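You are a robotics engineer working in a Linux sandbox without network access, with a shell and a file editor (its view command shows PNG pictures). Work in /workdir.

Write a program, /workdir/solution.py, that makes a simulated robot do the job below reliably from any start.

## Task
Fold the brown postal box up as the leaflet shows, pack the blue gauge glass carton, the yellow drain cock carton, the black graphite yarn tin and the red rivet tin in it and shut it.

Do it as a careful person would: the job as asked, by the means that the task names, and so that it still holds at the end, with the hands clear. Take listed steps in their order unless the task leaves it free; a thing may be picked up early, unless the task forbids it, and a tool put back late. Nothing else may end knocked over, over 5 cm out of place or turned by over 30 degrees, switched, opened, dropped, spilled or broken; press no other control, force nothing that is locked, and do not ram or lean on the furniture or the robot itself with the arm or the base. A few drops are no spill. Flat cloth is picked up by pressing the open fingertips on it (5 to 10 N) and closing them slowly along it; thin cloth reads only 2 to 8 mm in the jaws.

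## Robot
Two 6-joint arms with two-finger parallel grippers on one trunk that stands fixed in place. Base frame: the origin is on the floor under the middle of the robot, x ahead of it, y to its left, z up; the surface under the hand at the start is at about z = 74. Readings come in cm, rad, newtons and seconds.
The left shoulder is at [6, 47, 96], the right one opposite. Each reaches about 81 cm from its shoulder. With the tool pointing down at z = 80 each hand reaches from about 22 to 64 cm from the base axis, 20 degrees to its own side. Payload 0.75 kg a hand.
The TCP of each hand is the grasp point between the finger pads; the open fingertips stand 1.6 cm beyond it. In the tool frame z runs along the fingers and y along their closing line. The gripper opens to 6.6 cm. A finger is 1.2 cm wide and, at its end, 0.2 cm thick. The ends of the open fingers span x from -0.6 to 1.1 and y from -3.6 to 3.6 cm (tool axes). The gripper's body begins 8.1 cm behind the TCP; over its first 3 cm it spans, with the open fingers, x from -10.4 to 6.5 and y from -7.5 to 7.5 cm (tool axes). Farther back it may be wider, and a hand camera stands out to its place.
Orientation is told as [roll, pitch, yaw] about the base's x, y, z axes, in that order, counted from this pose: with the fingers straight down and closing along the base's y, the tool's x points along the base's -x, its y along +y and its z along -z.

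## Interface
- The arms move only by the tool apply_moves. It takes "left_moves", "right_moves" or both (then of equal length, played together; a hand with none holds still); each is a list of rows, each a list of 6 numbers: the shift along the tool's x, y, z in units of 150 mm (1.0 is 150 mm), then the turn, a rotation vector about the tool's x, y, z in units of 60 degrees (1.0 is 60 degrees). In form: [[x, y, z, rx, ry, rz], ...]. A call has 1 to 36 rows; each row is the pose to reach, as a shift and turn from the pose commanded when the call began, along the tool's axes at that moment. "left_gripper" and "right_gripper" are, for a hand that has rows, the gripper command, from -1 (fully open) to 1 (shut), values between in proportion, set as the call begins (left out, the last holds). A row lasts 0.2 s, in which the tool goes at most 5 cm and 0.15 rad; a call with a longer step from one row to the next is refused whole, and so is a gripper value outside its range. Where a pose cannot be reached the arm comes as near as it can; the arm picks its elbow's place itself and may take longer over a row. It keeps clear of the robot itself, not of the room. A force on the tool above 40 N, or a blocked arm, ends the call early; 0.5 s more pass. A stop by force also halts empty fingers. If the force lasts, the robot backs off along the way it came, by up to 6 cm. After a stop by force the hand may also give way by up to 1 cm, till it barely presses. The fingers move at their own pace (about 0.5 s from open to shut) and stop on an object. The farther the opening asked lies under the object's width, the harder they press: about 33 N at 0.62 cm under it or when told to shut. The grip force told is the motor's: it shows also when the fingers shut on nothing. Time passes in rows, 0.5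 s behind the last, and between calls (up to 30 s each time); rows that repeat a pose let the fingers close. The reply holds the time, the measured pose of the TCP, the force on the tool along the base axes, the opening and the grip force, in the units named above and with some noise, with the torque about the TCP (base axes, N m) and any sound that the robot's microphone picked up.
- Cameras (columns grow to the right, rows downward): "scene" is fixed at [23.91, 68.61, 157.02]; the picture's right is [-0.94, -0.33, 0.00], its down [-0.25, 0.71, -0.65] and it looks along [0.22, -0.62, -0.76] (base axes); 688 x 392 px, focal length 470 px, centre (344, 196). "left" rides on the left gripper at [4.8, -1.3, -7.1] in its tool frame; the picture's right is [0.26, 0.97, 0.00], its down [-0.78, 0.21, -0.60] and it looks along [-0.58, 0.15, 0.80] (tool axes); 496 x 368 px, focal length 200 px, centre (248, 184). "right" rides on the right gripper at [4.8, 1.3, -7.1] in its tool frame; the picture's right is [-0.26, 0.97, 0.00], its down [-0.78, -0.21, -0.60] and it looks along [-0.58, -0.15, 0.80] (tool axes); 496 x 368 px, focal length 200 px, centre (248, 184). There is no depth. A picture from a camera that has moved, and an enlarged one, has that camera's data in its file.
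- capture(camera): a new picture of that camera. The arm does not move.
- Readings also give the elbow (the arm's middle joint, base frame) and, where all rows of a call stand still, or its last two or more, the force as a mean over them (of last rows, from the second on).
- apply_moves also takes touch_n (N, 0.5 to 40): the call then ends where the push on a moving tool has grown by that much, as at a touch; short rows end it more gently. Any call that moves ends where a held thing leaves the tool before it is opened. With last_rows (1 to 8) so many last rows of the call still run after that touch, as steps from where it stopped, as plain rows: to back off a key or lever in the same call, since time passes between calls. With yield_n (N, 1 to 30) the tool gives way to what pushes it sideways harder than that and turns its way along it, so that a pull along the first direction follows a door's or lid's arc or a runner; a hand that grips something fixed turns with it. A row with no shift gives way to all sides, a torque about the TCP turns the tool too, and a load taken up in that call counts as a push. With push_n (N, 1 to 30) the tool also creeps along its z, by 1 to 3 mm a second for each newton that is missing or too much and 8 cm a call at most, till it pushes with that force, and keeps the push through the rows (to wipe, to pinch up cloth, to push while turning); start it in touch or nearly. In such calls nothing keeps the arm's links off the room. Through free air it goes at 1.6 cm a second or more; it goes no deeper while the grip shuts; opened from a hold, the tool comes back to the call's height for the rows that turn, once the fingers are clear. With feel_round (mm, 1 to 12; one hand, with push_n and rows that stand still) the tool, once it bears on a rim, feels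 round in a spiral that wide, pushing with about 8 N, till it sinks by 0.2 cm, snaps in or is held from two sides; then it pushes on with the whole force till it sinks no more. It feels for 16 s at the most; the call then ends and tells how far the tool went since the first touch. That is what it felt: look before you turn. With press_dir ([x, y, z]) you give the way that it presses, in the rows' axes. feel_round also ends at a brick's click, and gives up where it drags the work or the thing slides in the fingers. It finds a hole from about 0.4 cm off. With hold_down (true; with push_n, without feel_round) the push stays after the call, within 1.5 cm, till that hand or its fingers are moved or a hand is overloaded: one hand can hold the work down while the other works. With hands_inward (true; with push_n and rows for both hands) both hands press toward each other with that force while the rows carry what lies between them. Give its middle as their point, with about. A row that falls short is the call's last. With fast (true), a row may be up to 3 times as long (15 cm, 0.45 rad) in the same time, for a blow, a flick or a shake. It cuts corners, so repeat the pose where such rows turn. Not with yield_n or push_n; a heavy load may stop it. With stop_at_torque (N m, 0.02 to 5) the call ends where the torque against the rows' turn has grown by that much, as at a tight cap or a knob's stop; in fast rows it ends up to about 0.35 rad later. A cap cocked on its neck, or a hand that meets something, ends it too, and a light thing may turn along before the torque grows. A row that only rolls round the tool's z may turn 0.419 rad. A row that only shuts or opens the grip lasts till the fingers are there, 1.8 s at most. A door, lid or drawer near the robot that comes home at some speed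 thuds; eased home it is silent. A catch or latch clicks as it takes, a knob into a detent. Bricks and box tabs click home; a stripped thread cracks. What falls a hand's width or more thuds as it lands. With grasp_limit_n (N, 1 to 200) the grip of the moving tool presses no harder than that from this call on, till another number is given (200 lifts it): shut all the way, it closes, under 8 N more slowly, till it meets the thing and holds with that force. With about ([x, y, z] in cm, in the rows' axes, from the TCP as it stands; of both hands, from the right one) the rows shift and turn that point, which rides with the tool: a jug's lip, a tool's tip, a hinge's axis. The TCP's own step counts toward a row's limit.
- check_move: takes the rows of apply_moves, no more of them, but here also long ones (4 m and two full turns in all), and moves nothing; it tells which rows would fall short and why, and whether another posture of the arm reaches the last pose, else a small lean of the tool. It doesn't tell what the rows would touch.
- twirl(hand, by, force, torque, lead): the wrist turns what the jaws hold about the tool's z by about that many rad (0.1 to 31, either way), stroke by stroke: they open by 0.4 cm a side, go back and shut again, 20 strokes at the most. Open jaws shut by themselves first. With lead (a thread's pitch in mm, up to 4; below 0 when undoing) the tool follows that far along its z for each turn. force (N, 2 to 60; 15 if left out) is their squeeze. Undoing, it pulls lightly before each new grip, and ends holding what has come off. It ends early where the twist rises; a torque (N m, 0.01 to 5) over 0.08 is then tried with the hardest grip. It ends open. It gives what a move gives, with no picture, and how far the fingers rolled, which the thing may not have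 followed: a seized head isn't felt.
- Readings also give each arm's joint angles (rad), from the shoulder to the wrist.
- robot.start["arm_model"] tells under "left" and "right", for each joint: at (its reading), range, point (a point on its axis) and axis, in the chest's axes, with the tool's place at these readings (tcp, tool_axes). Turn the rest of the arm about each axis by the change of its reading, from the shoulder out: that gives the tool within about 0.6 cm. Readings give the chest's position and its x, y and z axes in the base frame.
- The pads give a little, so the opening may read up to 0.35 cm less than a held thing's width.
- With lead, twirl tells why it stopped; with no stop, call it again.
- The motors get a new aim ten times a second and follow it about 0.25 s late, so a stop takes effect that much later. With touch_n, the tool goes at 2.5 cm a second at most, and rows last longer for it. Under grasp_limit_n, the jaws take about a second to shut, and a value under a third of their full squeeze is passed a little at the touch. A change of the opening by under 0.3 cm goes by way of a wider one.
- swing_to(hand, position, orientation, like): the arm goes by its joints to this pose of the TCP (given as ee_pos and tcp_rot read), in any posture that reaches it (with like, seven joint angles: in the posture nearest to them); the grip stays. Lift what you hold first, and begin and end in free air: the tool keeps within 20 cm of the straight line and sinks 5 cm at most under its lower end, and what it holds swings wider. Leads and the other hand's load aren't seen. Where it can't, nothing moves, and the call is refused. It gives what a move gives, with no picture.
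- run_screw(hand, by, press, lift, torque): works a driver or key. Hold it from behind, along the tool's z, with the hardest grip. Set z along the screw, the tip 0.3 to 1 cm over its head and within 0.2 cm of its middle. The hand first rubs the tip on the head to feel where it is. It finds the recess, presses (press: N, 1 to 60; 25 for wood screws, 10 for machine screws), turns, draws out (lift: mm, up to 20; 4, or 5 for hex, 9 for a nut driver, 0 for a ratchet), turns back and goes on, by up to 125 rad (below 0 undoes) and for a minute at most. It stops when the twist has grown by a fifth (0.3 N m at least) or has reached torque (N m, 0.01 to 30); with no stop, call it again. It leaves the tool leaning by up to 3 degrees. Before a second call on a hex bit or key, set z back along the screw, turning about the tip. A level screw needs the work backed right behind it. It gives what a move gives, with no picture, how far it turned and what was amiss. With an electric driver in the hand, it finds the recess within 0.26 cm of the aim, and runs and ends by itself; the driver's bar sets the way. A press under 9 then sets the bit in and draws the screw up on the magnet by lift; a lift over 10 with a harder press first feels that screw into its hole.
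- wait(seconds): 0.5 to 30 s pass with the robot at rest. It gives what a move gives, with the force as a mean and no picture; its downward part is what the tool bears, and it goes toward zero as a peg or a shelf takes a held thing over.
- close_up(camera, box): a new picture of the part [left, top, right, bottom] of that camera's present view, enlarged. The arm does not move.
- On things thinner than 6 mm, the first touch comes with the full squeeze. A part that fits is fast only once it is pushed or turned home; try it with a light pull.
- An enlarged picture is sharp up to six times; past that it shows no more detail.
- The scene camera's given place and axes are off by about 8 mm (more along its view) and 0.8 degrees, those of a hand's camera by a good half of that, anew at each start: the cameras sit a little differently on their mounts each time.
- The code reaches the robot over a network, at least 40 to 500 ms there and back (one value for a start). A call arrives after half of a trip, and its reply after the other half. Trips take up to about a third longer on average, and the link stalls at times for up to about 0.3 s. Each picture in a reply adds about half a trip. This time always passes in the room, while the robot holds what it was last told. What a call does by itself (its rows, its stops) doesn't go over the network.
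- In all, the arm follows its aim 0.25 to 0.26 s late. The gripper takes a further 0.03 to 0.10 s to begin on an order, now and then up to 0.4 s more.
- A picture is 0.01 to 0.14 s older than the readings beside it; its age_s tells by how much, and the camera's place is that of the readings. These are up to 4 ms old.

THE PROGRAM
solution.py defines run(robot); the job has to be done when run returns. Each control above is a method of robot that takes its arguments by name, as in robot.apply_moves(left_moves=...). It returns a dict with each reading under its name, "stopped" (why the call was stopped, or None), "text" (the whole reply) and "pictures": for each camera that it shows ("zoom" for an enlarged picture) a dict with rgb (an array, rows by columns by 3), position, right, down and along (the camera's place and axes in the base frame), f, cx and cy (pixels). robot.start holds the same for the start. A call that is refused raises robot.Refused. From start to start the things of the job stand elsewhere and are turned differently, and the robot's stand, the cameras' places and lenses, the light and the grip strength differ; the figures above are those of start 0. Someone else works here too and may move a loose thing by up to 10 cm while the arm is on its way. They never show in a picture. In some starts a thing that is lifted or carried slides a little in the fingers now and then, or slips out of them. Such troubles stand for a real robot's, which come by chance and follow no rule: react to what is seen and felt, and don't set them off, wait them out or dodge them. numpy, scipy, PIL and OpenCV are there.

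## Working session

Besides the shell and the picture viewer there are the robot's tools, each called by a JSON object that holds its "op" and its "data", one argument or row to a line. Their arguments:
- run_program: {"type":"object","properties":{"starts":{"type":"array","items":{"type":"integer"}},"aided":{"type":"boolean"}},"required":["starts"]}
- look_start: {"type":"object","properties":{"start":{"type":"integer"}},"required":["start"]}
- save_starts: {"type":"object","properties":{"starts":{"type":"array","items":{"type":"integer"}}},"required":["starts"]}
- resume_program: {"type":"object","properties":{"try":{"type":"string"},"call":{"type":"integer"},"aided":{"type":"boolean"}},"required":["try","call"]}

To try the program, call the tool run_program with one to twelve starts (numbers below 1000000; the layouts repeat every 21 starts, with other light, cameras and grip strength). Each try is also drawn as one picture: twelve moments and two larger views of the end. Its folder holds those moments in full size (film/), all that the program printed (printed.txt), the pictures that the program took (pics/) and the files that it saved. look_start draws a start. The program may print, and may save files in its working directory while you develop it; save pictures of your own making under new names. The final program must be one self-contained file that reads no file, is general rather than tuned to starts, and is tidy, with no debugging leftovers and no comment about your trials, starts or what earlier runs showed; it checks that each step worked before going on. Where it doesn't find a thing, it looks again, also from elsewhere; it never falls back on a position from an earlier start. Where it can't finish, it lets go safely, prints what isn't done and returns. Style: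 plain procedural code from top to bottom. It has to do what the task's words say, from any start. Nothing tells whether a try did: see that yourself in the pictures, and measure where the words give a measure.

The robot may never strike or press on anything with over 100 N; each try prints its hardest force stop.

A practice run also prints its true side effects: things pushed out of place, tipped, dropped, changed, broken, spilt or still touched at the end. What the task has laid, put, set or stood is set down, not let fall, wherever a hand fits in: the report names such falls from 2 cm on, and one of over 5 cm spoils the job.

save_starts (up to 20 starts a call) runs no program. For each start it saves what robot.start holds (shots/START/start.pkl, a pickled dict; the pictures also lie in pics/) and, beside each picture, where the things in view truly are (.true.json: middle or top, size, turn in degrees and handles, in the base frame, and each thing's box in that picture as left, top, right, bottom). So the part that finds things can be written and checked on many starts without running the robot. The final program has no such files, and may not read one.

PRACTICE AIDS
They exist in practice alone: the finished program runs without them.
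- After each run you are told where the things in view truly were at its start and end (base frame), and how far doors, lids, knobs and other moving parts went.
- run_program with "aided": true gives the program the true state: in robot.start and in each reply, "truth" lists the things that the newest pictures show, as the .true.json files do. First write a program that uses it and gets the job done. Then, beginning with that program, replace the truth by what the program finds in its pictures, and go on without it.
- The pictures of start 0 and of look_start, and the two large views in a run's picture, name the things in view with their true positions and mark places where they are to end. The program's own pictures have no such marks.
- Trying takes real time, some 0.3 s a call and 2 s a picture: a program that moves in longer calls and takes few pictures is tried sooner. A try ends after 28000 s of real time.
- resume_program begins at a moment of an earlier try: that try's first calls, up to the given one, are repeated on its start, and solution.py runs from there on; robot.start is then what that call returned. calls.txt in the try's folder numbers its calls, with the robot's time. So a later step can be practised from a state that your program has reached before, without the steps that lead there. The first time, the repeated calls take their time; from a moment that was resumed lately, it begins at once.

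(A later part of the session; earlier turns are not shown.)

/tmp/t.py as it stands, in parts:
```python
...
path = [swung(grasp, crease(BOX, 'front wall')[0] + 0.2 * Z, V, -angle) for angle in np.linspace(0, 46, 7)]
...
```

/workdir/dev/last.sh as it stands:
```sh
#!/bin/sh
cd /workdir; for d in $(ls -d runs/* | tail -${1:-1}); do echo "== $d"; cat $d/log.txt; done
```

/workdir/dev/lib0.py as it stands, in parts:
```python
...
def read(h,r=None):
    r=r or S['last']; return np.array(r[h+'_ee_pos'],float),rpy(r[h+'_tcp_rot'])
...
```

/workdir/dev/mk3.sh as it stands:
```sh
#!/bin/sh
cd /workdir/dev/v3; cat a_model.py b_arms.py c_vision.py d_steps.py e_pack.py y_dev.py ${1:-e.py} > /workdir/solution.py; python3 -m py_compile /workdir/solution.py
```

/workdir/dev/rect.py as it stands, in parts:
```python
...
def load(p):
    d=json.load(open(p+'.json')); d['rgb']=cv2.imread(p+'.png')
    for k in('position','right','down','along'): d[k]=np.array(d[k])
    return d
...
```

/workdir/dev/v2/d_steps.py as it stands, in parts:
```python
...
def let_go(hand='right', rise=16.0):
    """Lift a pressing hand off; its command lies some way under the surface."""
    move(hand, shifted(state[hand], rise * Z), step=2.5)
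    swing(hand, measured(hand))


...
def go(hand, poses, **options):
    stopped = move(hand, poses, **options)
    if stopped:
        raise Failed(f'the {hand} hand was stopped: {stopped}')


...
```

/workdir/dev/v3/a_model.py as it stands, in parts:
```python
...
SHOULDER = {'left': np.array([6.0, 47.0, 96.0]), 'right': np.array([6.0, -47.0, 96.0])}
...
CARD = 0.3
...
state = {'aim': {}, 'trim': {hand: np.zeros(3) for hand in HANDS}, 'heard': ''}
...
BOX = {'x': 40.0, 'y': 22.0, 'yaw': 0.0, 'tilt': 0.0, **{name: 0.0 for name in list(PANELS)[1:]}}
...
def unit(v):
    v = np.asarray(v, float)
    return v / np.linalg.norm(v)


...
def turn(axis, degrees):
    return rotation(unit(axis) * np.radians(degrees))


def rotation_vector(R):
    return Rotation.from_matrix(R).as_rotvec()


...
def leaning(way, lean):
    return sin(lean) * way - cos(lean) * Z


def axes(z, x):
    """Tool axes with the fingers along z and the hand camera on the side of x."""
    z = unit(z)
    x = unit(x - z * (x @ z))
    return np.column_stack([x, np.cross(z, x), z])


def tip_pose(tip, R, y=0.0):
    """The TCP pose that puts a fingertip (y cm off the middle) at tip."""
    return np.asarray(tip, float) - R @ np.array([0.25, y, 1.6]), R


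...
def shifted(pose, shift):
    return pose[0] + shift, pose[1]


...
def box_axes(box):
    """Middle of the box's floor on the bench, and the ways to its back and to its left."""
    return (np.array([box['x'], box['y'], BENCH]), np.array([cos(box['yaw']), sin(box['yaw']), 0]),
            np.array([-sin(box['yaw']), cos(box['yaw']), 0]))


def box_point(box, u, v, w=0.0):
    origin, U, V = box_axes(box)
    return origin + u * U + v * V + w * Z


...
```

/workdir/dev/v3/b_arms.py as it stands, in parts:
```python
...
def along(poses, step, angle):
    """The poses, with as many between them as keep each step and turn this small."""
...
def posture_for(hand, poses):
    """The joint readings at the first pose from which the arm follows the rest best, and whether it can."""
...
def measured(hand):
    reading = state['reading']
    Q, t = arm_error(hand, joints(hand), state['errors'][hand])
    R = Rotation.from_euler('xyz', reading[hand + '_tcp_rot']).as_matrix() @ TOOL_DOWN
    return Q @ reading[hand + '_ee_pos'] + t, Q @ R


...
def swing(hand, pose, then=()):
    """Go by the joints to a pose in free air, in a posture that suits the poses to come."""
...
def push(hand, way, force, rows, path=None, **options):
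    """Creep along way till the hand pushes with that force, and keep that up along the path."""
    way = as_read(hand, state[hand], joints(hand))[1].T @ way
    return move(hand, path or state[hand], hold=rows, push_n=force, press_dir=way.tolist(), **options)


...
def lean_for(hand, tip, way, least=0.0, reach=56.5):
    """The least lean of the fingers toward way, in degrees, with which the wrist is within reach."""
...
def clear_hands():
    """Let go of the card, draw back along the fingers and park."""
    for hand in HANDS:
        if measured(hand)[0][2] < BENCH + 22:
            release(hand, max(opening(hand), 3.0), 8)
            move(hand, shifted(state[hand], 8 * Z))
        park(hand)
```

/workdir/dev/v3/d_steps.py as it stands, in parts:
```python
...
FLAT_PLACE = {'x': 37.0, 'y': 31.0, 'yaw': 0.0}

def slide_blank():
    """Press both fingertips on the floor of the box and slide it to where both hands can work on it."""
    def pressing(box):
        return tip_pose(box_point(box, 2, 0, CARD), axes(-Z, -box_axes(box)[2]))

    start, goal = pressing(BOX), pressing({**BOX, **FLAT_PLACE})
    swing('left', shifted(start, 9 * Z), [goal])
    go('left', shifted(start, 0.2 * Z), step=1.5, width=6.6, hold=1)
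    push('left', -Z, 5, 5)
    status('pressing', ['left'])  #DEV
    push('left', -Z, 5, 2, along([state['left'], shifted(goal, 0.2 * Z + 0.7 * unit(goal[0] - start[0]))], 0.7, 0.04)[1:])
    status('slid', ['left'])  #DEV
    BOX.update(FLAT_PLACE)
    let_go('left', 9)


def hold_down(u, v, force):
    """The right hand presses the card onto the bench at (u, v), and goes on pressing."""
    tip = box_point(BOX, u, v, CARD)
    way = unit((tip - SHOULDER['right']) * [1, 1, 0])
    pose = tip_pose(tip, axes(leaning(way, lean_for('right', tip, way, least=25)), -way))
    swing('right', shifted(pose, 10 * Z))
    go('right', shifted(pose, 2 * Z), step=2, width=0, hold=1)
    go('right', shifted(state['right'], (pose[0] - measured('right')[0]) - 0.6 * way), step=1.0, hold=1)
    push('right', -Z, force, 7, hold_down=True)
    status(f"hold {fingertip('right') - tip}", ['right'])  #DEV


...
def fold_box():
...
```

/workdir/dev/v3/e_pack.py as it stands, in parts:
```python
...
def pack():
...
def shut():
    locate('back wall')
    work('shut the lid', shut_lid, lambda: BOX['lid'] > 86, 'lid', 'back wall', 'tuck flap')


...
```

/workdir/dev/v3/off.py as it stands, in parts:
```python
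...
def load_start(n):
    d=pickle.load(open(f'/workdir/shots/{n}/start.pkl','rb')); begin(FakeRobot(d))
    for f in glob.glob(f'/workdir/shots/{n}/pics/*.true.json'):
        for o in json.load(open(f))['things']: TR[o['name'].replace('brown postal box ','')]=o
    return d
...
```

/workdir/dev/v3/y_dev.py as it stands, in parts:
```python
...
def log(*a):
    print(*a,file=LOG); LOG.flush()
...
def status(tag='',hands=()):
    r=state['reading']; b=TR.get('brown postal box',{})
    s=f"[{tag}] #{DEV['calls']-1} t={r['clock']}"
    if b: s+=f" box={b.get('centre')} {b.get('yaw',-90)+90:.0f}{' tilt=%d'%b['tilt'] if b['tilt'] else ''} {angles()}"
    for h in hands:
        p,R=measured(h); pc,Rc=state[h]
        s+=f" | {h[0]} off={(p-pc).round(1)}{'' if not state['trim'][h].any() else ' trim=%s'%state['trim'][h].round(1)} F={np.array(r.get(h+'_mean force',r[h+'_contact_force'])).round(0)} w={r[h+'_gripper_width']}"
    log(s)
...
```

```bash
cd /workdir; sh dev/last.sh 2 | cut -c1-230; cat runs/080_start10/calls.txt | sed -n 50,75p | cut -c1-200
```

```text
== runs/080_start10
calibrated 42.3 28.5 27.4  [171, 114, 111, 108, 95, 109, 103, 109, 115, 128, 113, 113, 141, 138, 134, 170] {'left': array([ 0.31,  0.22, -0.65, -0.02,  0.  ,  0.  ,  0.47,  0.  ,  0.39, -0.01,  0.  ,  0.  ,  0.01,  0.  ,  0.02,  0
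--- slide the blank
    checkpoint t=64.8 real=62
[pressing] #51 t=75.4 box=[42.6, 28.2, 74.1] 27  | l off=[-0.  0.  0.] F=[-1.  0. 10.] w=6.61
[slid] #52 t=79.1 box=[38.6, 30.4, 74.1] 24  | l off=[ 1.1 -0.6  0.2] F=[10. -6.  8.] w=6.53
   seen#18 34.8 31.6 9.4 share=-0.05 err=-3.5,1.0,-14.4 
   seen#20 38.0 31.0 23.9 share=0.66 err=-0.3,0.4,0.2 
--- slide the blank
    checkpoint t=94.0 real=92
[pressing] #67 t=102.6 box=[38.3, 30.6, 74.1] 24  | l off=[-0.  0.  0.] F=[-0. -0. 10.] w=6.6
[slid] #68 t=105.9 box=[38.1, 30.6, 74.1] 23  | l off=[1.1 0.  0.1] F=[ 7. -1.  9.] w=6.52
   seen#22 34.4 31.6 9.2 share=-0.05 err=-3.4,0.9,-14.0 
   seen#24 37.5 31.0 23.6 share=0.65 err=-0.3,0.3,0.3 
--- slide the blank
    checkpoint t=120.9 real=117
[pressing] #83 t=129.4 box=[37.8, 30.7, 74.1] 23  | l off=[-0.   0.1  0. ] F=[ 1. -0. 10.] w=6.6
[slid] #84 t=132.8 box=[37.6, 30.7, 74.1] 23  | l off=[0.3 0.3 0.1] F=[-4.  4. 10.] w=6.59
   seen#26 33.9 31.7 8.6 share=-0.05 err=-3.6,1.0,-14.4 
   seen#28 37.2 31.1 23.3 share=0.65 err=-0.3,0.4,0.3 
--- slide the blank
    checkpoint t=147.6 real=143
[pressing] #99 t=156.3 box=[37.5, 30.7, 74.1] 23  | l off=[0.1 0.  0. ] F=[-0. -0. 10.] w=6.59
[slid] #100 t=159.7 box=[37.5, 30.7, 74.1] 23  | l off=[0.3 0.2 0.1] F=[-6.  5.  8.] w=6.58
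   seen#30 33.8 31.7 8.5 share=-0.05 err=-3.7,1.0,-14.5 
   seen#32 37.2 31.1 23.3 share=0.64 err=-0.3,0.4,0.3 
end 174.5 real=168
== runs/080_start3
calibrated 35.4 21.7 -8.7  [161, 129, 114, 119, 100, 103, 109, 118, 114, 95, 129, 119, 99, 130, 120, 160] {'left': array([-0.04,  0.1 , -0.39, -0.  ,  0.  ,  0.  ,  0.56, -0.03,  0.09,  0.  ,  0.  ,  0.  ,  0.  , -0.  ,  0.05, -0.
--- slide the blank
    checkpoint t=79.0 real=72
[pressing] #51 t=90.7 box=[35.9, 21.8, 74.1] -9  | l off=[-0.1 -0.  -0.2] F=[-1.  1. 10.] w=6.58
[slid] #52 t=95.2 box=[37.7, 29.5, 74.1] -12  | l off=[ 0.2 -1.3 -0.1] F=[ 6. -9.  9.] w=6.58
   seen#18 37.2 29.6 -11.8 share=0.77 err=-0.5,-0.1,-0.0 
--- slide the blank
    checkpoint t=102.1 real=96
[pressing] #61 t=110.7 box=[37.7, 29.7, 74.1] -12  | l off=[-0.   0.1 -0.2] F=[-1. -0. 10.] w=6.58
[slid] #62 t=113.3 box=[37.7, 29.7, 74.1] -12  | l off=[ 0.3 -1.6 -0.1] F=[  5. -10.  12.] w=6.58
   seen#20 37.2 30.0 -11.9 share=0.76 err=-0.5,-0.1,0.1 
--- slide the blank
    checkpoint t=120.2 real=112
[pressing] #71 t=128.8 box=[37.7, 30.1, 74.1] -12  | l off=[ 0.   0.  -0.2] F=[ 1.  0. 11.] w=6.58
[slid] #72 t=131.4 box=[37.7, 30.1, 74.1] -12  | l off=[ 0.3 -1.3 -0.1] F=[ 6. -8. 12.] w=6.58
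   seen#22 37.2 30.2 -12.0 share=0.75 err=-0.4,-0.1,0.0 
--- slide the blank
    checkpoint t=138.3 real=127
[pressing] #81 t=146.8 box=[37.6, 30.3, 74.1] -12  | l off=[ 0.2  0.  -0.2] F=[ 1. -1. 10.] w=6.58
[slid] #82 t=149.4 box=[37.6, 30.3, 74.1] -12  | l off=[ 0.4 -1.1 -0.1] F=[ 5. -7. 12.] w=6.58
   seen#24 37.1 30.3 -12.1 share=0.75 err=-0.5,-0.1,-0.0 
end 160.2 real=145
50 73.4 s apply_moves
51 75.4 s apply_moves
52 79.1 s apply_moves
53 80.6 s apply_moves
54 81.6 s swing_to
55 83.5 s swing_to
56 84.7 s wait
57 85.0 s capture
58 85.4 s close_up
59 87.6 s swing_to
60 87.9 s capture
61 90.2 s swing_to
62 91.5 s wait
63 91.8 s capture
64 94.0 s swing_to
65 98.5 s swing_to
66 100.6 s apply_moves
67 102.6 s apply_moves
68 105.9 s apply_moves
69 107.5 s apply_moves
70 108.5 s swing_to
71 110.4 s swing_to
72 111.6 s wait
73 111.9 s capture
74 112.2 s close_up
75 114.5 s swing_to
```

```bash
cd /workdir/dev; ls v2; grep -n "def slide\|def drag\|def lay\|def place" -A28 v2/*.py | cut -c1-190 | head -90; grep -n "def fold_box\|def all\|def sides" -A22 v2/*.py | cut -c1-170 | head -70
```

```text
a_model.py
b_arms.py
c_vision.py
d_steps.py
e.py
e_fr.py
e_k.py
e_l.py
off.py
y_dev.py
v2/c_vision.py:22:def placed(view, errors):
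v2/c_vision.py-23-    """The view with its camera where these errors put it."""
v2/c_vision.py-24-    eye, C = view['read']
v2/c_vision.py-25-    eye, C = eye + C @ errors[:3], C @ rotation(errors[3:6])
v2/c_vision.py-26-    if len(errors) > 6:
v2/c_vision.py-27-        Q, t = arm_error(view['camera'], view['angles'], errors)
v2/c_vision.py-28-        eye, C = Q @ eye + t, Q @ C
v2/c_vision.py-29-    return {**view, 'eye': eye, 'axes': C}
v2/c_vision.py-30-
v2/c_vision.py-31-
v2/c_vision.py-32-def look(camera):
v2/c_vision.py-33-    reply = state['robot'].capture(camera=camera)
v2/c_vision.py-34-    dev_look(camera, reply)  #DEV
v2/c_vision.py-35-    return view_of(camera, reply['pictures'][camera])
v2/c_vision.py-36-
v2/c_vision.py-37-
v2/c_vision.py-38-def project(view, points):
v2/c_vision.py-39-    seen = (points - view['eye']) @ view['axes']
v2/c_vision.py-40-    return view['centre'] + view['f'] * seen[..., :2] / np.maximum(seen[..., 2:], 1.0)
v2/c_vision.py-41-
v2/c_vision.py-42-
v2/c_vision.py-43-def sample(image, pixels):
v2/c_vision.py-44-    pixels = np.clip(pixels - 0.5, -5, 3000).astype(np.float32)
v2/c_vision.py-45-    values = cv2.remap(image, pixels[..., 0], pixels[..., 1], cv2.INTER_LINEAR)
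v2/c_vision.py-46-    return values.reshape(pixels.shape[:-1])
v2/c_vision.py-47-
v2/c_vision.py-48-
v2/c_vision.py-49-def edge_samples():
v2/c_vision.py-50-    """Points along the panels' outlines: the panel's number, the point and the way out of the panel;
--
v2/d_steps.py:94:def slide_blank(box, shift):
v2/d_steps.py-95-    """Press a fingertip on the floor of the box and slide it over the bench."""
v2/d_steps.py-96-    pose = tip_pose(box_point(box, 0, 0, CARD), TOOL_DOWN)
v2/d_steps.py-97-    swing('left', shifted(pose, 9 * Z))
v2/d_steps.py-98-    move('left', shifted(pose, 0.2 * Z), step=1.5, width=0, hold=1)
v2/d_steps.py-99-    push('left', -Z, 4, 5)
v2/d_steps.py-100-    push('left', -Z, 4, 1, [shifted(state['left'], (shift + unit(shift)) * k / 8) for k in range(1, 9)])
v2/d_steps.py-101-    let_go('left', 9)
v2/d_steps.py-102-    return moved(box, shift)
v2/d_steps.py-103-
v2/d_steps.py-104-
v2/d_steps.py-105-def prise_up(box, u):
v2/d_steps.py-106-    """With the right side held down, a fingertip pushes against the blank's left edge, lifts it by friction
v2/d_steps.py-107-    and bends the left side, so that its edge stays off the bench."""
v2/d_steps.py-108-    _, U, V = box_axes(box)
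v2/d_steps.py-109-    R = axes(leaning(-V, 61), -U)
v2/d_steps.py-110-    start = tip_pose(box_point(box, u, 15.8, 0.3), R, 3.3)
v2/d_steps.py-111-    swing('left', shifted(start, 8 * Z))
v2/d_steps.py-112-    move('left', shifted(start, 0.5 * Z), step=1.5, hold=1, width=6.6)
v2/d_steps.py-113-    move('left', shifted(start, -0.9 * Z), step=0.1, touch_n=3)
v2/d_steps.py-114-    gap = (fingertip('left', 3.3) - box_point(box, u, 14.3)) @ V
v2/d_steps.py-115-    move('left', shifted(state['left'], 0.1 * Z - gap * V), step=0.3)
v2/d_steps.py-116-    push('left', -V, 7, 3)
v2/d_steps.py-117-    edge = fingertip('left', 3.3)
v2/d_steps.py-118-    status(f"poke v={(edge - box_point(box, 0, 0)) @ V:.2f} z={edge[2] - BENCH:.2f}", ['left'])  #DEV
v2/d_steps.py-119-    hinge, shift = edge - 25.1 * V, measured('left')[0] - state['left'][0]
v2/d_steps.py-120-    state['left'], aim = shifted(state['left'], shift), state['aim']['left']
v2/d_steps.py-121-    aim['command'] = shifted(aim['command'], shift)
v2/d_steps.py-122-    touching = state['left']
```

```bash
cd /workdir; python3 - <<'E'
import re
p='dev/v3/d_steps.py'; s=open(p).read()
old=s[s.index('def slide_blank'):s.index('def hold_down')]
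new='''def slide_blank():
    """Press both fingertips on an ear, and slide and turn the blank to where both hands can work on it."""
    def pressing(box):
        _, U, V = box_axes(box)
        return tip_pose(box_point(box, 10, 12.4, CARD), axes(-Z, -V - 0.3 * U))

    start, goal = pressing(BOX), pressing({**BOX, **FLAT_PLACE})
    swing('left', shifted(start, 9 * Z), [goal])
    go('left', shifted(start, 0.2 * Z), step=1.5, width=4.4, hold=1)
    push('left', -Z, 5, 5)
    status('pressing', ['left'])  #DEV
    push('left', -Z, 5, 2, along([state['left'], shifted(goal, 0.2 * Z + 1.2 * unit(goal[0] - start[0]))], 0.7, 0.04)[1:])
    status('slid', ['left'])  #DEV
    log(rotation_vector(measured('left')[1] @ state['left'][1].T))  #DEV
    BOX.update(FLAT_PLACE)
    let_go('left', 9)


'''
open(p,'w').write(s.replace(old,new))
E
cat > dev/v3/e.py <<'E'
RESUME='/workdir/runs/080_start10'
def body(robot):
    fold_box(); pack(); shut(); clear_hands()
E
sh dev/mk3.sh; grep -n " 6[2-6]\.[0-9] s" runs/080_start10/calls.txt; grep -n " 7[7-9]\.[0-9] s" runs/080_start3/calls.txt; python3 - <<'E'
import pickle
st=pickle.load(open('/workdir/runs/080_start10/states.pkl','rb')); print([k for k in st if 55<k<75])
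E
```

```text
45:45 62.2 s wait
46:46 62.5 s capture
47:47 64.8 s swing_to
48:48 65.0 s capture
47:47 79.0 s swing_to
48:48 79.5 s capture
[57.3, 61.0, 64.8, 71.3, 73.4]
```

```bash
cd /workdir; : > dev/v3/e.py; sh dev/mk3.sh; python3 - <<'E'
import sys; sys.path.insert(0,'/workdir/dev/v3')
import json,glob
for n in range(21):
    f=glob.glob(f'/workdir/shots/{n}/pics/*scene*.true.json')
    if f:
        t=json.load(open(f[0])); t=t if isinstance(t,list) else t.get('things',t)
        b=[o for o in t if o['name']=='brown postal box'][0]; o=[o for o in t if o['name']=='order board']
        print(n,b['centre'][:2],b['yaw']+90,o[0]['centre'][:2] if o else None,end=' | ')
E
```

```text
0 [35.5, 17.5] 0.0 [36.9, -13.3] | 1 [38.4, 24.9] 26.0 [35.0, -10.1] | 2 [43.5, 25.7] 15.0 [38.0, -4.4] | 3 [35.9, 21.8] -9.0 [35.5, -6.3] | 4 [35.3, 18.3] -35.0 [36.7, -16.4] | 5 [37.1, 19.1] 9.0 [36.4, -9.0] | 6 [42.1, 17.0] 34.0 [37.9, -14.8] | 7 [39.8, 24.3] 18.0 [37.7, -9.7] | 8 [39.8, 18.2] 9.0 [36.2, -11.2] | 9 [38.3, 23.7] 17.0 [37.0, -7.7] | 10 [42.6, 28.2] 27.0 [37.6, -5.9] | 11 [34.5, 17.5] 34.0 [36.0, -11.9] | 12 [40.5, 23.7] 24.0 [39.5, -6.7] | 13 [38.2, 21.7] 8.0 [35.4, -11.2] | 14 [35.3, 20.1] 3.0 [37.4, -10.0] | 15 [41.7, 19.9] 26.0 [39.5, -15.6] | 16 [41.6, 20.6] 18.0 [39.8, -6.6] | 17 [40.8, 22.4] 10.0 [35.5, -8.2] | 18 [35.0, 19.5] 4.0 [36.0, -16.4] | 19 [35.9, 16.7] 12.0 [36.3, -15.7] | 
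```

{"op": "run_program", "data": {
  "starts": [10,3],
  "aided": true
}}

```text
start 10: the program ran to its end; ended at 172 s after 112 calls; force stops 0; side effects: none; picture: runs/081_start10/film.png
truly, at the start (base frame, cm): brown postal box middle [42.6, 28.2, 74.1], turned -63.0 degrees; blue gauge glass carton middle [43.2, -1.3, 76.0], turned -82.0 degrees; brown postal box inside top [42.8, 28.2, 74.3], turned -63.0 degrees; yellow drain cock carton middle [31.6, -2.5, 76.0], turned -82.0 degrees; black graphite yarn tin middle [44.5, -10.4, 75.9], turned -82.0 degrees; red rivet tin middle [32.9, -11.6, 75.9], turned -82.0 degrees; order board middle [37.6, -5.9, 74.5], turned -82.0 degrees; brown postal box front wall middle [33.6, 23.6, 74.1], turned to -0.0 degrees (shut 90.0, open 0.0); brown postal box wall top middle [31.2, 22.3, 74.1], turned to -0.0 degrees (shut 90.0, open 0.0); brown postal box inner wall middle [28.8, 21.1, 74.1], turned to -0.0 degrees (shut 90.0, open 0.0); brown postal box right front ear middle [39.2, 12.3, 74.1], turned to -0.0 degrees (shut 90.0, open 0.0); brown postal box right side middle [48.3, 17.0, 74.1], turned to 0.0 degrees (shut 90.0, open 0.0); brown postal box left front ear middle [27.8, 34.7, 74.1], turned to -0.0 degrees (shut 90.0, open 0.0); brown postal box left side middle [36.9, 39.4, 74.1], turned to 0.0 degrees (shut 90.0, open 0.0); brown postal box back wall middle [51.6, 32.7, 74.1], turned to -0.0 degrees (shut 90.0, open 0.0); brown postal box right back ear middle [57.2, 21.5, 74.1], turned to 0.0 degrees (shut 90.0, open 0.0)
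truly, at the end (base frame, cm): brown postal box middle [42.4, 27.9, 74.2], turned -69.0 degrees; blue gauge glass carton middle [43.2, -1.3, 76.0], turned -82.0 degrees; brown postal box inside top [42.5, 28.0, 74.3], turned -69.0 degrees; yellow drain cock carton middle [31.6, -2.5, 76.0], turned -82.0 degrees; black graphite yarn tin middle [44.5, -10.4, 75.9], turned -82.0 degrees; red rivet tin middle [32.9, -11.6, 75.9], turned -82.0 degrees; order board middle [37.6, -5.9, 74.5], turned -82.0 degrees; brown postal box left front ear middle [28.3, 35.9, 74.2], turned to 0.0 degrees (shut 90.0, open 0.0); brown postal box inner wall middle [27.9, 22.3, 74.2], turned to -0.0 degrees (shut 90.0, open 0.0); brown postal box wall top middle [30.4, 23.3, 74.2], turned to -0.0 degrees (shut 90.0, open 0.0); brown postal box front wall middle [33.0, 24.3, 74.2], turned to -0.0 degrees (shut 90.0, open 0.0); brown postal box left side middle [37.9, 39.6, 74.2], turned to -0.0 degrees (shut 90.0, open 0.0); red club t-shirt middle [54.9, -53.9, 74.2], its own corners (two of the hem, then the upper outer ends) [[31.4, -75.1, 74.2], [26.9, -38.9, 74.3], [64.2, -25.1, 74.3], [70.8, -79.6, 74.3]], the middle of its top edge [77.1, -51.1, 74.2], 100% lying open; brown postal box right front ear middle [37.3, 12.5, 74.2], turned to 0.0 degrees (shut 90.0, open 0.0); brown postal box right side middle [46.9, 16.2, 74.2], turned to -0.0 degrees (shut 90.0, open 0.0); brown postal box left back ear middle [47.2, 43.2, 74.2], turned to 0.2 degrees (shut 90.0, open 0.0)
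truly, parts that move: brown postal box front wall turns from 90 (shut) to 0 (open) degrees: -0 at the start, -0 to -0 on the way, -0 at the end; brown postal box wall top turns from 90 (shut) to 0 (open) degrees: -0 at the start, -0 to -0 on the way, -0 at the end; brown postal box inner wall turns from 90 (shut) to 0 (open) degrees: -0 at the start, -0 to -0 on the way, -0 at the end; brown postal box right front ear turns from 90 (shut) to 0 (open) degrees: -0 at the start, -0 to -0 on the way, 0 at the end; brown postal box right side turns from 90 (shut) to 0 (open) degrees: 0 at the start, 0 to 0 on the way, -0 at the end; brown postal box left front ear turns from 90 (shut) to 0 (open) degrees: -0 at the start, -0 to -0 on the way, 0 at the end; brown postal box left side turns from 90 (shut) to 0 (open) degrees: 0 at the start, -0.1 to 0 on the way, -0 at the end; brown postal box back wall turns from 90 (shut) to 0 (open) degrees: -0 at the start, -0 to -0 on the way, 0 at the end
Stopped: could not slide the blank. Not done: fold the box, pack the four things, shut the box.

start 3: the program ran to its end; ended at 581 s after 265 calls; force stops 0; side effects: none; picture: runs/081_start3/film.png
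truly, at the start (base frame, cm): brown postal box middle [35.9, 21.8, 74.1], turned -99.0 degrees; blue gauge glass carton middle [41.6, -2.4, 76.0], turned -89.0 degrees; brown postal box inside top [36.1, 21.7, 74.3], turned -99.0 degrees; yellow drain cock carton middle [29.9, -2.2, 76.0], turned -89.0 degrees; black graphite yarn tin middle [41.7, -11.6, 75.9], turned -89.0 degrees; red rivet tin middle [30.0, -11.4, 75.9], turned -89.0 degrees; order board middle [35.5, -6.3, 74.5], turned -89.0 degrees; brown postal box back wall middle [45.9, 20.2, 74.1], turned to -0.0 degrees (shut 90.0, open 0.0); brown postal box left side middle [37.8, 34.2, 74.1], turned to 0.0 degrees (shut 90.0, open 0.0); brown postal box left back ear middle [47.7, 32.6, 74.1], turned to 0.0 degrees (shut 90.0, open 0.0); brown postal box front wall middle [25.9, 23.3, 74.1], turned to -0.0 degrees (shut 90.0, open 0.0); brown postal box right side middle [34.0, 9.3, 74.1], turned to 0.0 degrees (shut 90.0, open 0.0); brown postal box right back ear middle [43.9, 7.8, 74.1], turned to 0.0 degrees (shut 90.0, open 0.0); brown postal box wall top middle [23.2, 23.7, 74.1], turned to -0.0 degrees (shut 90.0, open 0.0); brown postal box lid middle [55.3, 18.8, 74.1], turned to -0.0 degrees (shut 90.0, open 0.0); brown postal box left front ear middle [27.7, 35.7, 74.1], turned to -0.0 degrees (shut 90.0, open 0.0)
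truly, at the end (base frame, cm): brown postal box middle [36.9, 29.4, 74.2], turned -91.0 degrees; blue gauge glass carton middle [41.6, -2.4, 76.0], turned -89.0 degrees; brown postal box inside top [37.1, 29.4, 74.3], turned -91.0 degrees; yellow drain cock carton middle [29.9, -2.2, 76.0], turned -89.0 degrees; black graphite yarn tin middle [41.7, -11.6, 75.9], turned -89.0 degrees; red rivet tin middle [30.0, -11.4, 75.9], turned -89.0 degrees; order board middle [35.5, -6.3, 74.5], turned -89.0 degrees; brown postal box inner wall middle [21.4, 29.8, 74.2], turned to -0.0 degrees (shut 90.0, open 0.0); brown postal box wall top middle [24.1, 29.7, 74.2], turned to -0.0 degrees (shut 90.0, open 0.0); brown postal box front wall middle [26.8, 29.6, 74.2], turned to 0.0 degrees (shut 90.0, open 0.0); brown postal box left front ear middle [26.9, 42.2, 74.2], turned to 0.1 degrees (shut 90.0, open 0.0); brown postal box right front ear middle [26.4, 17.1, 74.2], turned to 1.2 degrees (shut 90.0, open 0.0); brown postal box left side middle [37.2, 42.0, 74.2], turned to 0.0 degrees (shut 90.0, open 0.0); brown postal box right side middle [36.6, 16.9, 74.2], turned to -0.0 degrees (shut 90.0, open 0.0); red club t-shirt middle [49.9, -58.9, 74.2], its own corners (two of the hem, then the upper outer ends) [[26.4, -80.1, 74.2], [21.9, -43.9, 74.3], [59.2, -30.1, 74.3], [65.8, -84.6, 74.3]], the middle of its top edge [72.1, -56.1, 74.2], 100% lying open; brown postal box back wall middle [47.0, 29.2, 74.2], turned to -0.0 degrees (shut 90.0, open 0.0)
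truly, parts that move: brown postal box back wall turns from 90 (shut) to 0 (open) degrees: -0 at the start, -0.2 to 0.2 on the way, -0 at the end; brown postal box left side turns from 90 (shut) to 0 (open) degrees: 0 at the start, -0.1 to 0.1 on the way, 0 at the end; brown postal box left back ear turns from 90 (shut) to 0 (open) degrees: 0 at the start, 0 to 0.6 on the way, 0.6 at the end; brown postal box front wall turns from 90 (shut) to 0 (open) degrees: -0 at the start, -0 to 0.2 on the way, 0 at the end; brown postal box right side turns from 90 (shut) to 0 (open) degrees: 0 at the start, -0.2 to 0 on the way, -0 at the end; brown postal box right back ear turns from 90 (shut) to 0 (open) degrees: 0 at the start, 0 to 0.6 on the way, 0.6 at the end; brown postal box wall top turns from 90 (shut) to 0 (open) degrees: -0 at the start, -0 to -0 on the way, -0 at the end; brown postal box lid turns from 90 (shut) to 0 (open) degrees: -0 at the start, -0 to -0 on the way, 0 at the end
Trying again to fold the left side: the left side is not in the jaws
Trying again to fold the left side: the left side is not in the jaws
Trying again to fold the left side: the left side is not in the jaws
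Trying again to fold the left side: the left side is not in the jaws
Stopped: could not fold the left side. Not done: fold the box, pack the four things, shut the box.
```

```bash
cd /workdir; sh dev/last.sh 2 | cut -c1-210
```

```text
== runs/081_start10
calibrated 42.3 28.6 27.4  [171, 114, 111, 109, 95, 107, 104, 108, 115, 129, 114, 114, 140, 138, 134, 170] {'left': array([ 0.28,  0.24, -0.62, -0.02,  0.  ,  0.  ,  0.49,  0.03,  0.41, -0.01, -0.  ,  0.  ,  0.
--- slide the blank
    checkpoint t=64.6 real=65
[pressing] #51 t=74.4 box=[42.6, 28.2, 74.2] 27  | l off=[ 0.   0.1 -0. ] F=[ 1.  0. 10.] w=4.43
[slid] #52 t=77.9 box=[43.2, 28.2, 74.2] 21  | l off=[-0.1  0.1 -0.1] F=[-12.   1.   9.] w=4.43
[-0.  0. -0.]
   seen#18 39.7 29.4 6.4 share=-0.15 err=-3.5,1.2,-14.3 
   seen#20 42.8 28.6 21.0 share=0.77 err=-0.4,0.4,0.3 
--- slide the blank
    checkpoint t=92.5 real=94
[pressing] #67 t=100.7 box=[43.2, 28.2, 74.2] 21  | l off=[-0.   0.1 -0. ] F=[-2.  0. 10.] w=4.43
[slid] #68 t=103.8 box=[42.8, 28.2, 74.2] 20  | l off=[1.4 0.2 0. ] F=[13. -0.  9.] w=4.31
[-0.   -0.05  0.  ]
   seen#22 39.3 29.4 6.8 share=-0.13 err=-3.2,1.3,-14.3 
   seen#24 42.2 28.5 21.5 share=0.75 err=-0.3,0.4,0.4 
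--- slide the blank
    checkpoint t=118.5 real=121
[pressing] #83 t=127.1 box=[42.5, 28.1, 74.2] 21  | l off=[ 0.   0.1 -0. ] F=[ 0. -0. 10.] w=4.44
[slid] #84 t=130.3 box=[42.6, 27.9, 74.2] 20  | l off=[-0.   0.4 -0. ] F=[-8.  2.  8.] w=4.43
[0.   0.   0.01]
   seen#26 39.1 29.2 6.1 share=-0.13 err=-3.5,1.3,-14.1 
   seen#28 42.3 28.4 20.8 share=0.76 err=-0.3,0.5,0.6 
--- slide the blank
    checkpoint t=145.0 real=146
[pressing] #99 t=153.7 box=[42.6, 27.9, 74.2] 20  | l off=[-0.   0.1 -0. ] F=[-2.  0. 10.] w=4.41
[slid] #100 t=156.9 box=[42.6, 27.9, 74.2] 20  | l off=[1.  0.1 0.1] F=[11. -0.  9.] w=4.37
[-0.   -0.04  0.01]
  !! short left [-0.07 -0.09 -1.56] 0deg goal [46.17 42.84 85.1 ] #101
   seen#30 39.2 29.3 6.5 share=-0.13 err=-3.2,1.4,-14.6 
   seen#32 42.1 28.3 21.3 share=0.75 err=-0.3,0.4,0.2 
end 171.5 real=174
== runs/081_start3
calibrated 35.4 21.7 -8.7  [161, 129, 113, 117, 101, 104, 110, 120, 113, 93, 130, 119, 98, 130, 120, 160] {'left': array([-0.03,  0.1 , -0.4 , -0.  ,  0.  ,  0.  ,  0.57, -0.04,  0.09, -0.  ,  0.  ,  0.  ,  0. 
--- slide the blank
    checkpoint t=78.8 real=74
[pressing] #51 t=89.9 box=[35.9, 21.8, 74.2] -9  | l off=[-0.   0.1 -0.2] F=[-2.  1. 10.] w=4.39
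[slid] #52 t=94.9 box=[38.1, 30.7, 74.2] -1  | l off=[ 0.8 -1.5 -0.2] F=[ 9. -7. 10.] w=4.34
[-0.01 -0.03 -0.01]
  !! short left [-0.18  0.1  -1.61] 0deg goal [47.05 44.84 85.1 ] #53
   seen#18 37.6 30.9 -0.5 share=0.76 err=-0.4,0.0,0.3 
--- fold the left side
    checkpoint t=101.9 real=98
[hold [0.05 0.56 0.36]] #62 t=112.3 box=[38.5, 31.8, 74.2] -1  | r off=[-0.   0.9 -0.1] F=[ -6. -14.  17.] w=0.0
[poke v=13.47 z=0.55] #67 t=124.5 box=[38.6, 32.0, 74.2] -1  | l off=[ 0.4 -0.9  0. ] F=[ 6.  5. -9.] w=6.62
[lifted] #68 t=129.3 box=[38.6, 32.1, 74.2] -1  | l off=[-0.1 -0.   0.2] F=[ 1.  0. -8.] w=6.62
[released] #69 t=132.6 box=[38.7, 32.1, 74.2] -1  | l off=[-0.3 -0.3 -0.1] F=[ 0. -1. -9.] w=6.62
[pinched] #73 t=141.9 box=[38.7, 32.2, 74.2] -1  | l off=[-0.5 -0.2 -0.4] F=[-2. -2. -8.] w=0.0
[poke v=13.50 z=0.55] #78 t=151.8 box=[38.7, 32.2, 74.2] -1  | l off=[ 0.5 -0.8  0. ] F=[ 6.  5. -9.] w=6.58
[lifted] #79 t=156.7 box=[38.8, 32.3, 74.2] -1  | l off=[-0.4 -0.1  0.2] F=[ 1.  1. -6.] w=6.58
[released] #80 t=160.0 box=[38.8, 32.3, 74.2] -1  | l off=[-0.4 -0.2  0.1] F=[-0. -2. -8.] w=6.58
[pinched] #84 t=169.4 box=[38.8, 32.3, 74.2] -1  | l off=[-0.4 -0.3 -0.4] F=[-2. -2. -8.] w=0.05
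[poke v=13.64 z=0.50] #89 t=179.2 box=[38.8, 32.3, 74.2] -1  | l off=[ 0.4 -0.7 -0. ] F=[ 6.  5. -9.] w=6.53
[lifted] #90 t=184.0 box=[38.8, 32.4, 74.2] -1  | l off=[-0.2 -0.1  0.2] F=[ 1.  0. -7.] w=6.53
[released] #91 t=187.2 box=[38.9, 32.4, 74.2] -1  | l off=[-0.4 -0.4  0.1] F=[-0. -1. -8.] w=6.53
[pinched] #95 t=196.7 box=[38.9, 32.4, 74.2] -1  | l off=[-0.3 -0.2 -0.4] F=[-2. -2. -7.] w=0.0
FAILED the left side is not in the jaws
[released] #97 t=200.4 box=[38.9, 32.4, 74.2] -1  | l off=[-0.4 -0.1 -0.5] F=[-1. -1. -8.] w=2.99
  !! short right [ 0.74  1.53 -0.14] 4deg goal [32.2  16.76 76.15] #100
  !! short right [-0.15 -0.02 -3.91] 0deg goal [30.26 11.99 82.28] #101
[released] #101 t=208.5 box=[37.3, 29.8, 74.2] -1  | r off=[-0.2 -0.  -3.9] F=[ 9. 16. -8.] w=3.0
  !! short right [-0.15 -0.04 -3.86] 0deg goal [30.26 11.99 90.28] #102
   seen#20 36.8 29.7 -0.8 share=0.79 err=-0.5,-0.1,-0.0 ls=-1/-0 rs=-1/-0
--- fold the left side
    checkpoint t=216.2 real=219
[hold [0.24 0.42 0.33]] #111 t=226.8 box=[37.7, 30.6, 74.2] -1  | r off=[0.1 0.9 0.2] F=[ -7. -15.  18.] w=0.01
[poke v=13.67 z=0.53] #116 t=238.9 box=[37.8, 30.8, 74.2] -1  | l off=[ 0.2 -0.6 -0. ] F=[ 6.  5. -9.] w=6.58
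[lifted] #117 t=243.9 box=[37.8, 30.8, 74.2] -1  | l off=[-0.2 -0.1  0. ] F=[ 1.  2. -6.] w=6.58
[released] #118 t=247.1 box=[37.9, 30.9, 74.2] -1  | l off=[-0.5 -0.3  0. ] F=[-1. -1. -8.] w=6.58
[pinched] #122 t=256.6 box=[37.9, 30.9, 74.2] -1  | l off=[-0.4 -0.2 -0.3] F=[-2. -2. -8.] w=0.0
[poke v=13.32 z=0.64] #127 t=266.2 box=[37.9, 31.0, 74.2] -1  | l off=[ 0.4 -1.   0. ] F=[  6.   4. -10.] w=6.61
[lifted] #128 t=271.0 box=[38.0, 31.0, 74.2] -1  | l off=[-0.4 -0.1  0.2] F=[ 0.  2. -7.] w=6.61
[released] #129 t=274.3 box=[38.0, 31.0, 74.2] -1  | l off=[-0.2 -0.2 -0.1] F=[-1. -1. -9.] w=6.61
[pinched] #133 t=283.7 box=[38.0, 31.1, 74.2] -1  | l off=[-0.4 -0.2 -0.3] F=[-2. -2. -8.] w=0.01
[poke v=13.21 z=0.65] #138 t=293.4 box=[38.0, 31.1, 74.2] -1  | l off=[ 0.2 -1.1  0.1] F=[ 6.  4. -9.] w=6.6
[lifted] #139 t=298.2 box=[38.0, 31.1, 74.2] -1  | l off=[-0.3  0.   0. ] F=[ 1.  1. -7.] w=6.6
[released] #140 t=301.5 box=[38.0, 31.1, 74.2] -1  | l off=[-0.3 -0.3  0. ] F=[-1. -1. -9.] w=6.6
[pinched] #144 t=310.8 box=[38.1, 31.1, 74.2] -1  | l off=[-0.4 -0.2 -0.4] F=[-2. -2. -8.] w=0.0
FAILED the left side is not in the jaws
[released] #146 t=314.5 box=[38.1, 31.2, 74.2] -2  | l off=[-0.4 -0.2 -0.5] F=[-2. -1. -8.] w=2.99
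  !! short right [0.98 1.22 0.16] 4deg goal [31.52 15.64 75.88] #149
  !! short right [-0.   -0.19 -3.54] 0deg goal [29.77 11.28 82.35] #150
[released] #150 t=322.6 box=[36.7, 29.1, 74.2] -1  | r off=[-0.  -0.2 -3.5] F=[ 7. 18. -6.] w=3.0
  !! short right [ 0.15 -0.09 -3.35] 0deg goal [29.77 11.28 90.35] #151
   seen#22 36.2 29.0 -1.0 share=0.76 err=-0.5,-0.1,0.1 ls=-1/0 rs=-0/-0
--- fold the left side
    checkpoint t=330.2 real=340
[pressing] #159 t=339.0 box=[36.7, 29.1, 74.2] -1  | l off=[-0.1  0.1 -0.2] F=[ 0.  0. 10.] w=4.46
[slid] #160 t=341.4 box=[37.5, 31.2, 74.2] -1  | l off=[-0.1 -0.9 -0.2] F=[-8. -3. 11.] w=4.45
[-0.   -0.   -0.01]
   seen#24 37.1 31.2 -0.8 share=0.77 err=-0.4,0.0,0.0 
[hold [0.24 0.53 0.36]] #170 t=358.7 box=[38.0, 32.1, 74.2] -1  | r off=[ 0.1  1.  -0. ] F=[ -7. -14.  17.] w=0.04
[poke v=13.32 z=0.57] #175 t=370.6 box=[38.1, 32.3, 74.2] -1  | l off=[ 0.3 -1.  -0. ] F=[  6.   5. -10.] w=6.59
[lifted] #176 t=375.5 box=[38.1, 32.3, 74.2] -1  | l off=[-0.3 -0.   0.1] F=[ 0.  2. -6.] w=6.59
[released] #177 t=378.8 box=[38.1, 32.4, 74.2] -1  | l off=[-0.4 -0.2 -0. ] F=[-0. -1. -8.] w=6.59
[pinched] #181 t=388.2 box=[38.2, 32.4, 74.2] -1  | l off=[-0.4 -0.2 -0.4] F=[-2. -2. -7.] w=0.01
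[poke v=13.85 z=0.54] #186 t=398.0 box=[38.2, 32.5, 74.2] -1  | l off=[ 0.5 -0.5 -0. ] F=[ 6.  6. -7.] w=6.57
[lifted] #187 t=402.8 box=[38.2, 32.5, 74.2] -1  | l off=[-0.5 -0.3 -0. ] F=[ 1.  1. -6.] w=6.58
[released] #188 t=406.0 box=[38.2, 32.5, 74.2] -1  | l off=[-0.5 -0.4 -0.1] F=[ 1. -1. -8.] w=6.58
[pinched] #192 t=415.5 box=[38.3, 32.5, 74.2] -1  | l off=[-0.5 -0.1 -0.3] F=[-2. -2. -7.] w=0.02
[poke v=13.42 z=0.57] #197 t=425.1 box=[38.3, 32.6, 74.2] -1  | l off=[ 0.3 -0.9 -0. ] F=[ 6.  5. -9.] w=6.58
[lifted] #198 t=430.0 box=[38.3, 32.6, 74.2] -2  | l off=[-0.4 -0.1  0.1] F=[ 1.  1. -6.] w=6.58
[released] #199 t=433.3 box=[38.3, 32.6, 74.2] -2  | l off=[-0.3 -0.3 -0. ] F=[ 0. -1. -9.] w=6.58
[pinched] #203 t=442.6 box=[38.3, 32.6, 74.2] -2  | l off=[-0.4 -0.2 -0.3] F=[-1. -2. -8.] w=0.01
FAILED the left side is not in the jaws
[released] #205 t=446.4 box=[38.3, 32.6, 74.2] -2  | l off=[-0.3 -0.2 -0.4] F=[ 0. -1. -8.] w=3.03
  !! short right [ 0.85  1.48 -0.02] 4deg goal [31.69 16.98 76.02] #208
  !! short right [ 0.13 -0.1  -3.93] 0deg goal [29.76 12.1  82.06] #209
[released] #209 t=454.8 box=[36.9, 30.0, 74.2] -1  | r off=[ 0.1 -0.1 -3.9] F=[ 7. 16. -8.] w=3.0
  !! short right [ 0.08 -0.2  -3.6 ] 0deg goal [29.76 12.1  90.06] #210
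   seen#26 36.5 29.9 -1.1 share=0.77 err=-0.4,-0.1,-0.0 ls=-1/0 rs=-1/-0
--- fold the left side
    checkpoint t=462.5 real=476
[hold [0.3  0.7  0.32]] #219 t=473.1 box=[37.5, 31.0, 74.2] -2  | r off=[ 0.   0.9 -0.4] F=[ -7. -15.  17.] w=0.0
[poke v=13.57 z=0.54] #224 t=485.2 box=[37.6, 31.3, 74.2] -2  | l off=[ 0.4 -0.8 -0.1] F=[ 6.  5. -9.] w=6.6
[lifted] #225 t=490.1 box=[37.7, 31.3, 74.2] -2  | l off=[-0.3 -0.1  0. ] F=[ 1.  0. -7.] w=6.6
[released] #226 t=493.3 box=[37.7, 31.3, 74.2] -2  | l off=[-0.4 -0.3 -0. ] F=[-0. -2. -9.] w=6.6
[pinched] #230 t=502.8 box=[37.7, 31.4, 74.2] -2  | l off=[-0.4 -0.2 -0.4] F=[-2. -2. -7.] w=0.01
[poke v=13.75 z=0.53] #235 t=512.5 box=[37.8, 31.5, 74.2] -2  | l off=[ 0.3 -0.6 -0. ] F=[ 6.  5. -9.] w=6.6
[lifted] #236 t=517.4 box=[37.8, 31.5, 74.2] -2  | l off=[-0.2 -0.2 -0. ] F=[ 0.  0. -6.] w=6.6
[released] #237 t=520.6 box=[37.8, 31.5, 74.2] -2  | l off=[-0.4 -0.3  0.1] F=[-0. -1. -9.] w=6.6
[pinched] #241 t=530.0 box=[37.8, 31.5, 74.2] -2  | l off=[-0.4 -0.1 -0.4] F=[-2. -2. -8.] w=0.0
[poke v=13.62 z=0.53] #246 t=539.9 box=[37.8, 31.6, 74.2] -2  | l off=[ 0.4 -0.7 -0.1] F=[ 6.  5. -9.] w=6.6
[lifted] #247 t=544.7 box=[37.8, 31.6, 74.2] -2  | l off=[-0.4 -0.1  0.1] F=[ 0.  2. -6.] w=6.6
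[released] #248 t=548.0 box=[37.9, 31.6, 74.2] -2  | l off=[-0.4 -0.5  0. ] F=[-1. -2. -8.] w=6.6
[pinched] #252 t=557.4 box=[37.9, 31.6, 74.2] -2  | l off=[-0.4 -0.1 -0.3] F=[-2. -2. -7.] w=0.0
FAILED the left side is not in the jaws
[released] #254 t=561.1 box=[37.9, 31.6, 74.2] -2  | l off=[-0.3 -0.1 -0.5] F=[-0. -2. -8.] w=2.98
  !! short right [ 0.3   1.58 -0.37] 4deg goal [31.22 16.09 76.39] #257
  !! short right [-0.16  0.01 -3.87] 0deg goal [29.49 11.72 82.87] #258
[released] #258 t=569.3 box=[36.9, 29.4, 74.2] -1  | r off=[-0.2  0.  -3.9] F=[ 7. 18. -7.] w=2.99
  !! short right [-0.16  0.07 -3.81] 0deg goal [29.49 11.72 90.87] #259
   seen#28 36.4 29.4 -1.2 share=0.78 err=-0.5,-0.0,-0.1 ls=-1/0 rs=-0/-0
end 581.2 real=596
```

```bash
cd /workdir/dev/v3; cat off.py; cat > /tmp/t1.py <<'E'
import sys; sys.path.insert(0,'/workdir/dev/v3')
exec(open('/workdir/dev/v3/off.py').read())
import json,glob
load_start(0)
print(state['arms']['left']['range'])
for n in range(20):
    t=json.load(open(glob.glob(f'/workdir/shots/{n}/pics/*scene*.true.json')[0])); t=t if isinstance(t,list) else t.get('things',t)
    b=[o for o in t if o['name']=='brown postal box'][0]
    BOX.update(x=b['centre'][0],y=b['centre'][1],yaw=b['yaw']+90)
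    _,U,V=box_axes(BOX); s=f"{n:2d} {BOX['x']:.0f} {BOX['y']:.0f} {BOX['yaw']:3.0f}: "
    for u in(-5,0,4):
        tip=box_point(BOX,u,-13,.3); way=unit((tip-SHOULDER['right'])*[1,1,0]); s+=f" | u={u} lean={lean_for('right',tip,way):.0f} x={box_point(BOX,u,16.5)[0]:.0f} "
        for psi in(0,-15,-30):
            Q=turn(Z,psi); R=axes(leaning(Q@-V,61),Q@-U); p=tip_pose(box_point(BOX,u,16.5,.3),R,3.3)
            a,ok=posture_for('left',[shifted(p,8*Z),p,shifted(p,5*V+5*Z)])
            s+=f"{'Y' if ok else '-'}{np.linalg.norm(p[0]-20*R[:,2]-SHOULDER['left']):.0f} "
    print(s)
E
python3 /tmp/t1.py
```

```text
# offline access to the program
import os,sys,pickle,json,glob,time
os.chdir('/tmp')
for _f in ('a_model','b_arms','c_vision','d_steps','e_pack','y_dev'): exec(compile(open(f'/workdir/dev/v3/{_f}.py').read(),_f,'exec'))
class FakeRobot:
    def __init__(s,start): s.start=start
def load_start(n):
    d=pickle.load(open(f'/workdir/shots/{n}/start.pkl','rb')); begin(FakeRobot(d))
    for f in glob.glob(f'/workdir/shots/{n}/pics/*.true.json'):
        for o in json.load(open(f))['things']: TR[o['name'].replace('brown postal box ','')]=o
    return d
def load_view(path):
    d=pickle.load(open(path,'rb')); state.update(d['state']); state['reading']=d['reading']; TR.clear(); TR.update(d['truth']); DEV['seen']=d['seen']; BOX.update(d.get('box',{}))
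    return view_of(d['cam'],d['pic'])
FLAT={'x': 40.0, 'y': 22.0, 'yaw': 0.0, **{name: 0.0 for name in list(PANELS)[1:]}}
[[-3.05  3.05]
 [-1.82  1.22]
 [ 0.    0.  ]
 [ 0.03  3.11]
 [-3.05  3.05]
 [-1.83  2.2 ]
 [-3.05  3.05]]
 0 36 18   0:  | u=-5 lean=2 x=30 Y26 Y31 Y34  | u=0 lean=8 x=36 Y31 Y35 Y39  | u=4 lean=14 x=40 Y35 Y39 Y43 
 1 38 25  26:  | u=-5 lean=30 x=27 Y17 Y21 Y25  | u=0 lean=45 x=31 Y21 Y26 Y30  | u=4 lean=65 x=35 Y25 Y29 Y33 
 2 44 26  15:  | u=-5 lean=36 x=34 Y27 Y32 Y36  | u=0 lean=52 x=39 Y32 Y37 Y40  | u=4 lean=65 x=43 Y36 Y40 Y44 
 3 36 22  -9:  | u=-5 lean=13 x=34 Y33 Y37 Y40  | u=0 lean=17 x=38 Y37 Y41 Y45  | u=4 lean=20 x=42 Y41 Y45 Y48 
 4 35 18 -35:  | u=-5 lean=10 x=41 Y46 Y49 Y51  | u=0 lean=7 x=45 Y50 Y53 Y56  | u=4 lean=5 x=48 Y53 Y56 -59 
 5 37 19   9:  | u=-5 lean=9 x=30 Y23 Y27 Y31  | u=0 lean=17 x=35 Y28 Y32 Y36  | u=4 lean=25 x=38 Y32 Y36 Y40 
 6 42 17  34:  | u=-5 lean=21 x=29 Y16 Y19 Y23  | u=0 lean=35 x=33 Y19 Y23 Y27  | u=4 lean=50 x=36 Y22 Y26 Y31 
 7 40 24  18:  | u=-5 lean=27 x=30 Y22 Y26 Y30  | u=0 lean=40 x=35 Y27 Y31 Y35  | u=4 lean=54 x=39 Y31 Y35 Y39 
 8 40 18   9:  | u=-5 lean=10 x=32 Y26 Y30 Y34  | u=0 lean=19 x=37 Y30 Y35 Y39  | u=4 lean=28 x=41 Y34 Y39 Y43 
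 9 38 24  17:  | u=-5 lean=23 x=29 Y21 Y25 Y29  | u=0 lean=35 x=33 Y26 Y30 Y34  | u=4 lean=46 x=37 Y30 Y34 Y38 
10 43 28  27:  | u=-5 lean=49 x=31 Y21 Y25 Y29  | u=0 lean=65 x=35 Y26 Y30 Y34  | u=4 lean=65 x=39 Y30 Y34 Y38 
11 34 18  34:  | u=-5 lean=10 x=21 -11 -13 Y16  | u=0 lean=22 x=25 -13 Y16 Y20  | u=4 lean=34 x=29 Y16 Y19 Y23 
12 40 24  24:  | u=-5 lean=29 x=29 Y19 Y23 Y28  | u=0 lean=44 x=34 Y24 Y28 Y32  | u=4 lean=63 x=37 Y28 Y32 Y36 
13 38 22   8:  | u=-5 lean=16 x=31 Y25 Y30 Y33  | u=0 lean=25 x=36 Y30 Y34 Y38  | u=4 lean=33 x=40 Y34 Y38 Y42 
14 35 20   3:  | u=-5 lean=8 x=29 Y25 Y29 Y33  | u=0 lean=15 x=34 Y30 Y34 Y38  | u=4 lean=21 x=38 Y34 Y38 Y42 
15 42 20  26:  | u=-5 lean=23 x=30 Y19 Y23 Y27  | u=0 lean=36 x=34 Y23 Y27 Y31  | u=4 lean=51 x=38 Y27 Y31 Y35 
16 42 21  18:  | u=-5 lean=21 x=32 Y23 Y27 Y31  | u=0 lean=33 x=37 Y27 Y32 Y36  | u=4 lean=45 x=40 Y31 Y36 Y40 
17 41 22  10:  | u=-5 lean=22 x=33 Y27 Y31 Y35  | u=0 lean=32 x=38 Y32 Y36 Y40  | u=4 lean=42 x=42 Y35 Y40 Y44 
18 35 20   4:  | u=-5 lean=6 x=29 Y24 Y28 Y32  | u=0 lean=13 x=34 Y29 Y33 Y37  | u=4 lean=20 x=38 Y33 Y37 Y41 
19 36 17  12:  | u=-5 lean=2 x=28 Y20 Y24 Y28  | u=0 lean=11 x=32 Y25 Y29 Y33  | u=4 lean=19 x=36 Y29 Y33 Y37 
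```

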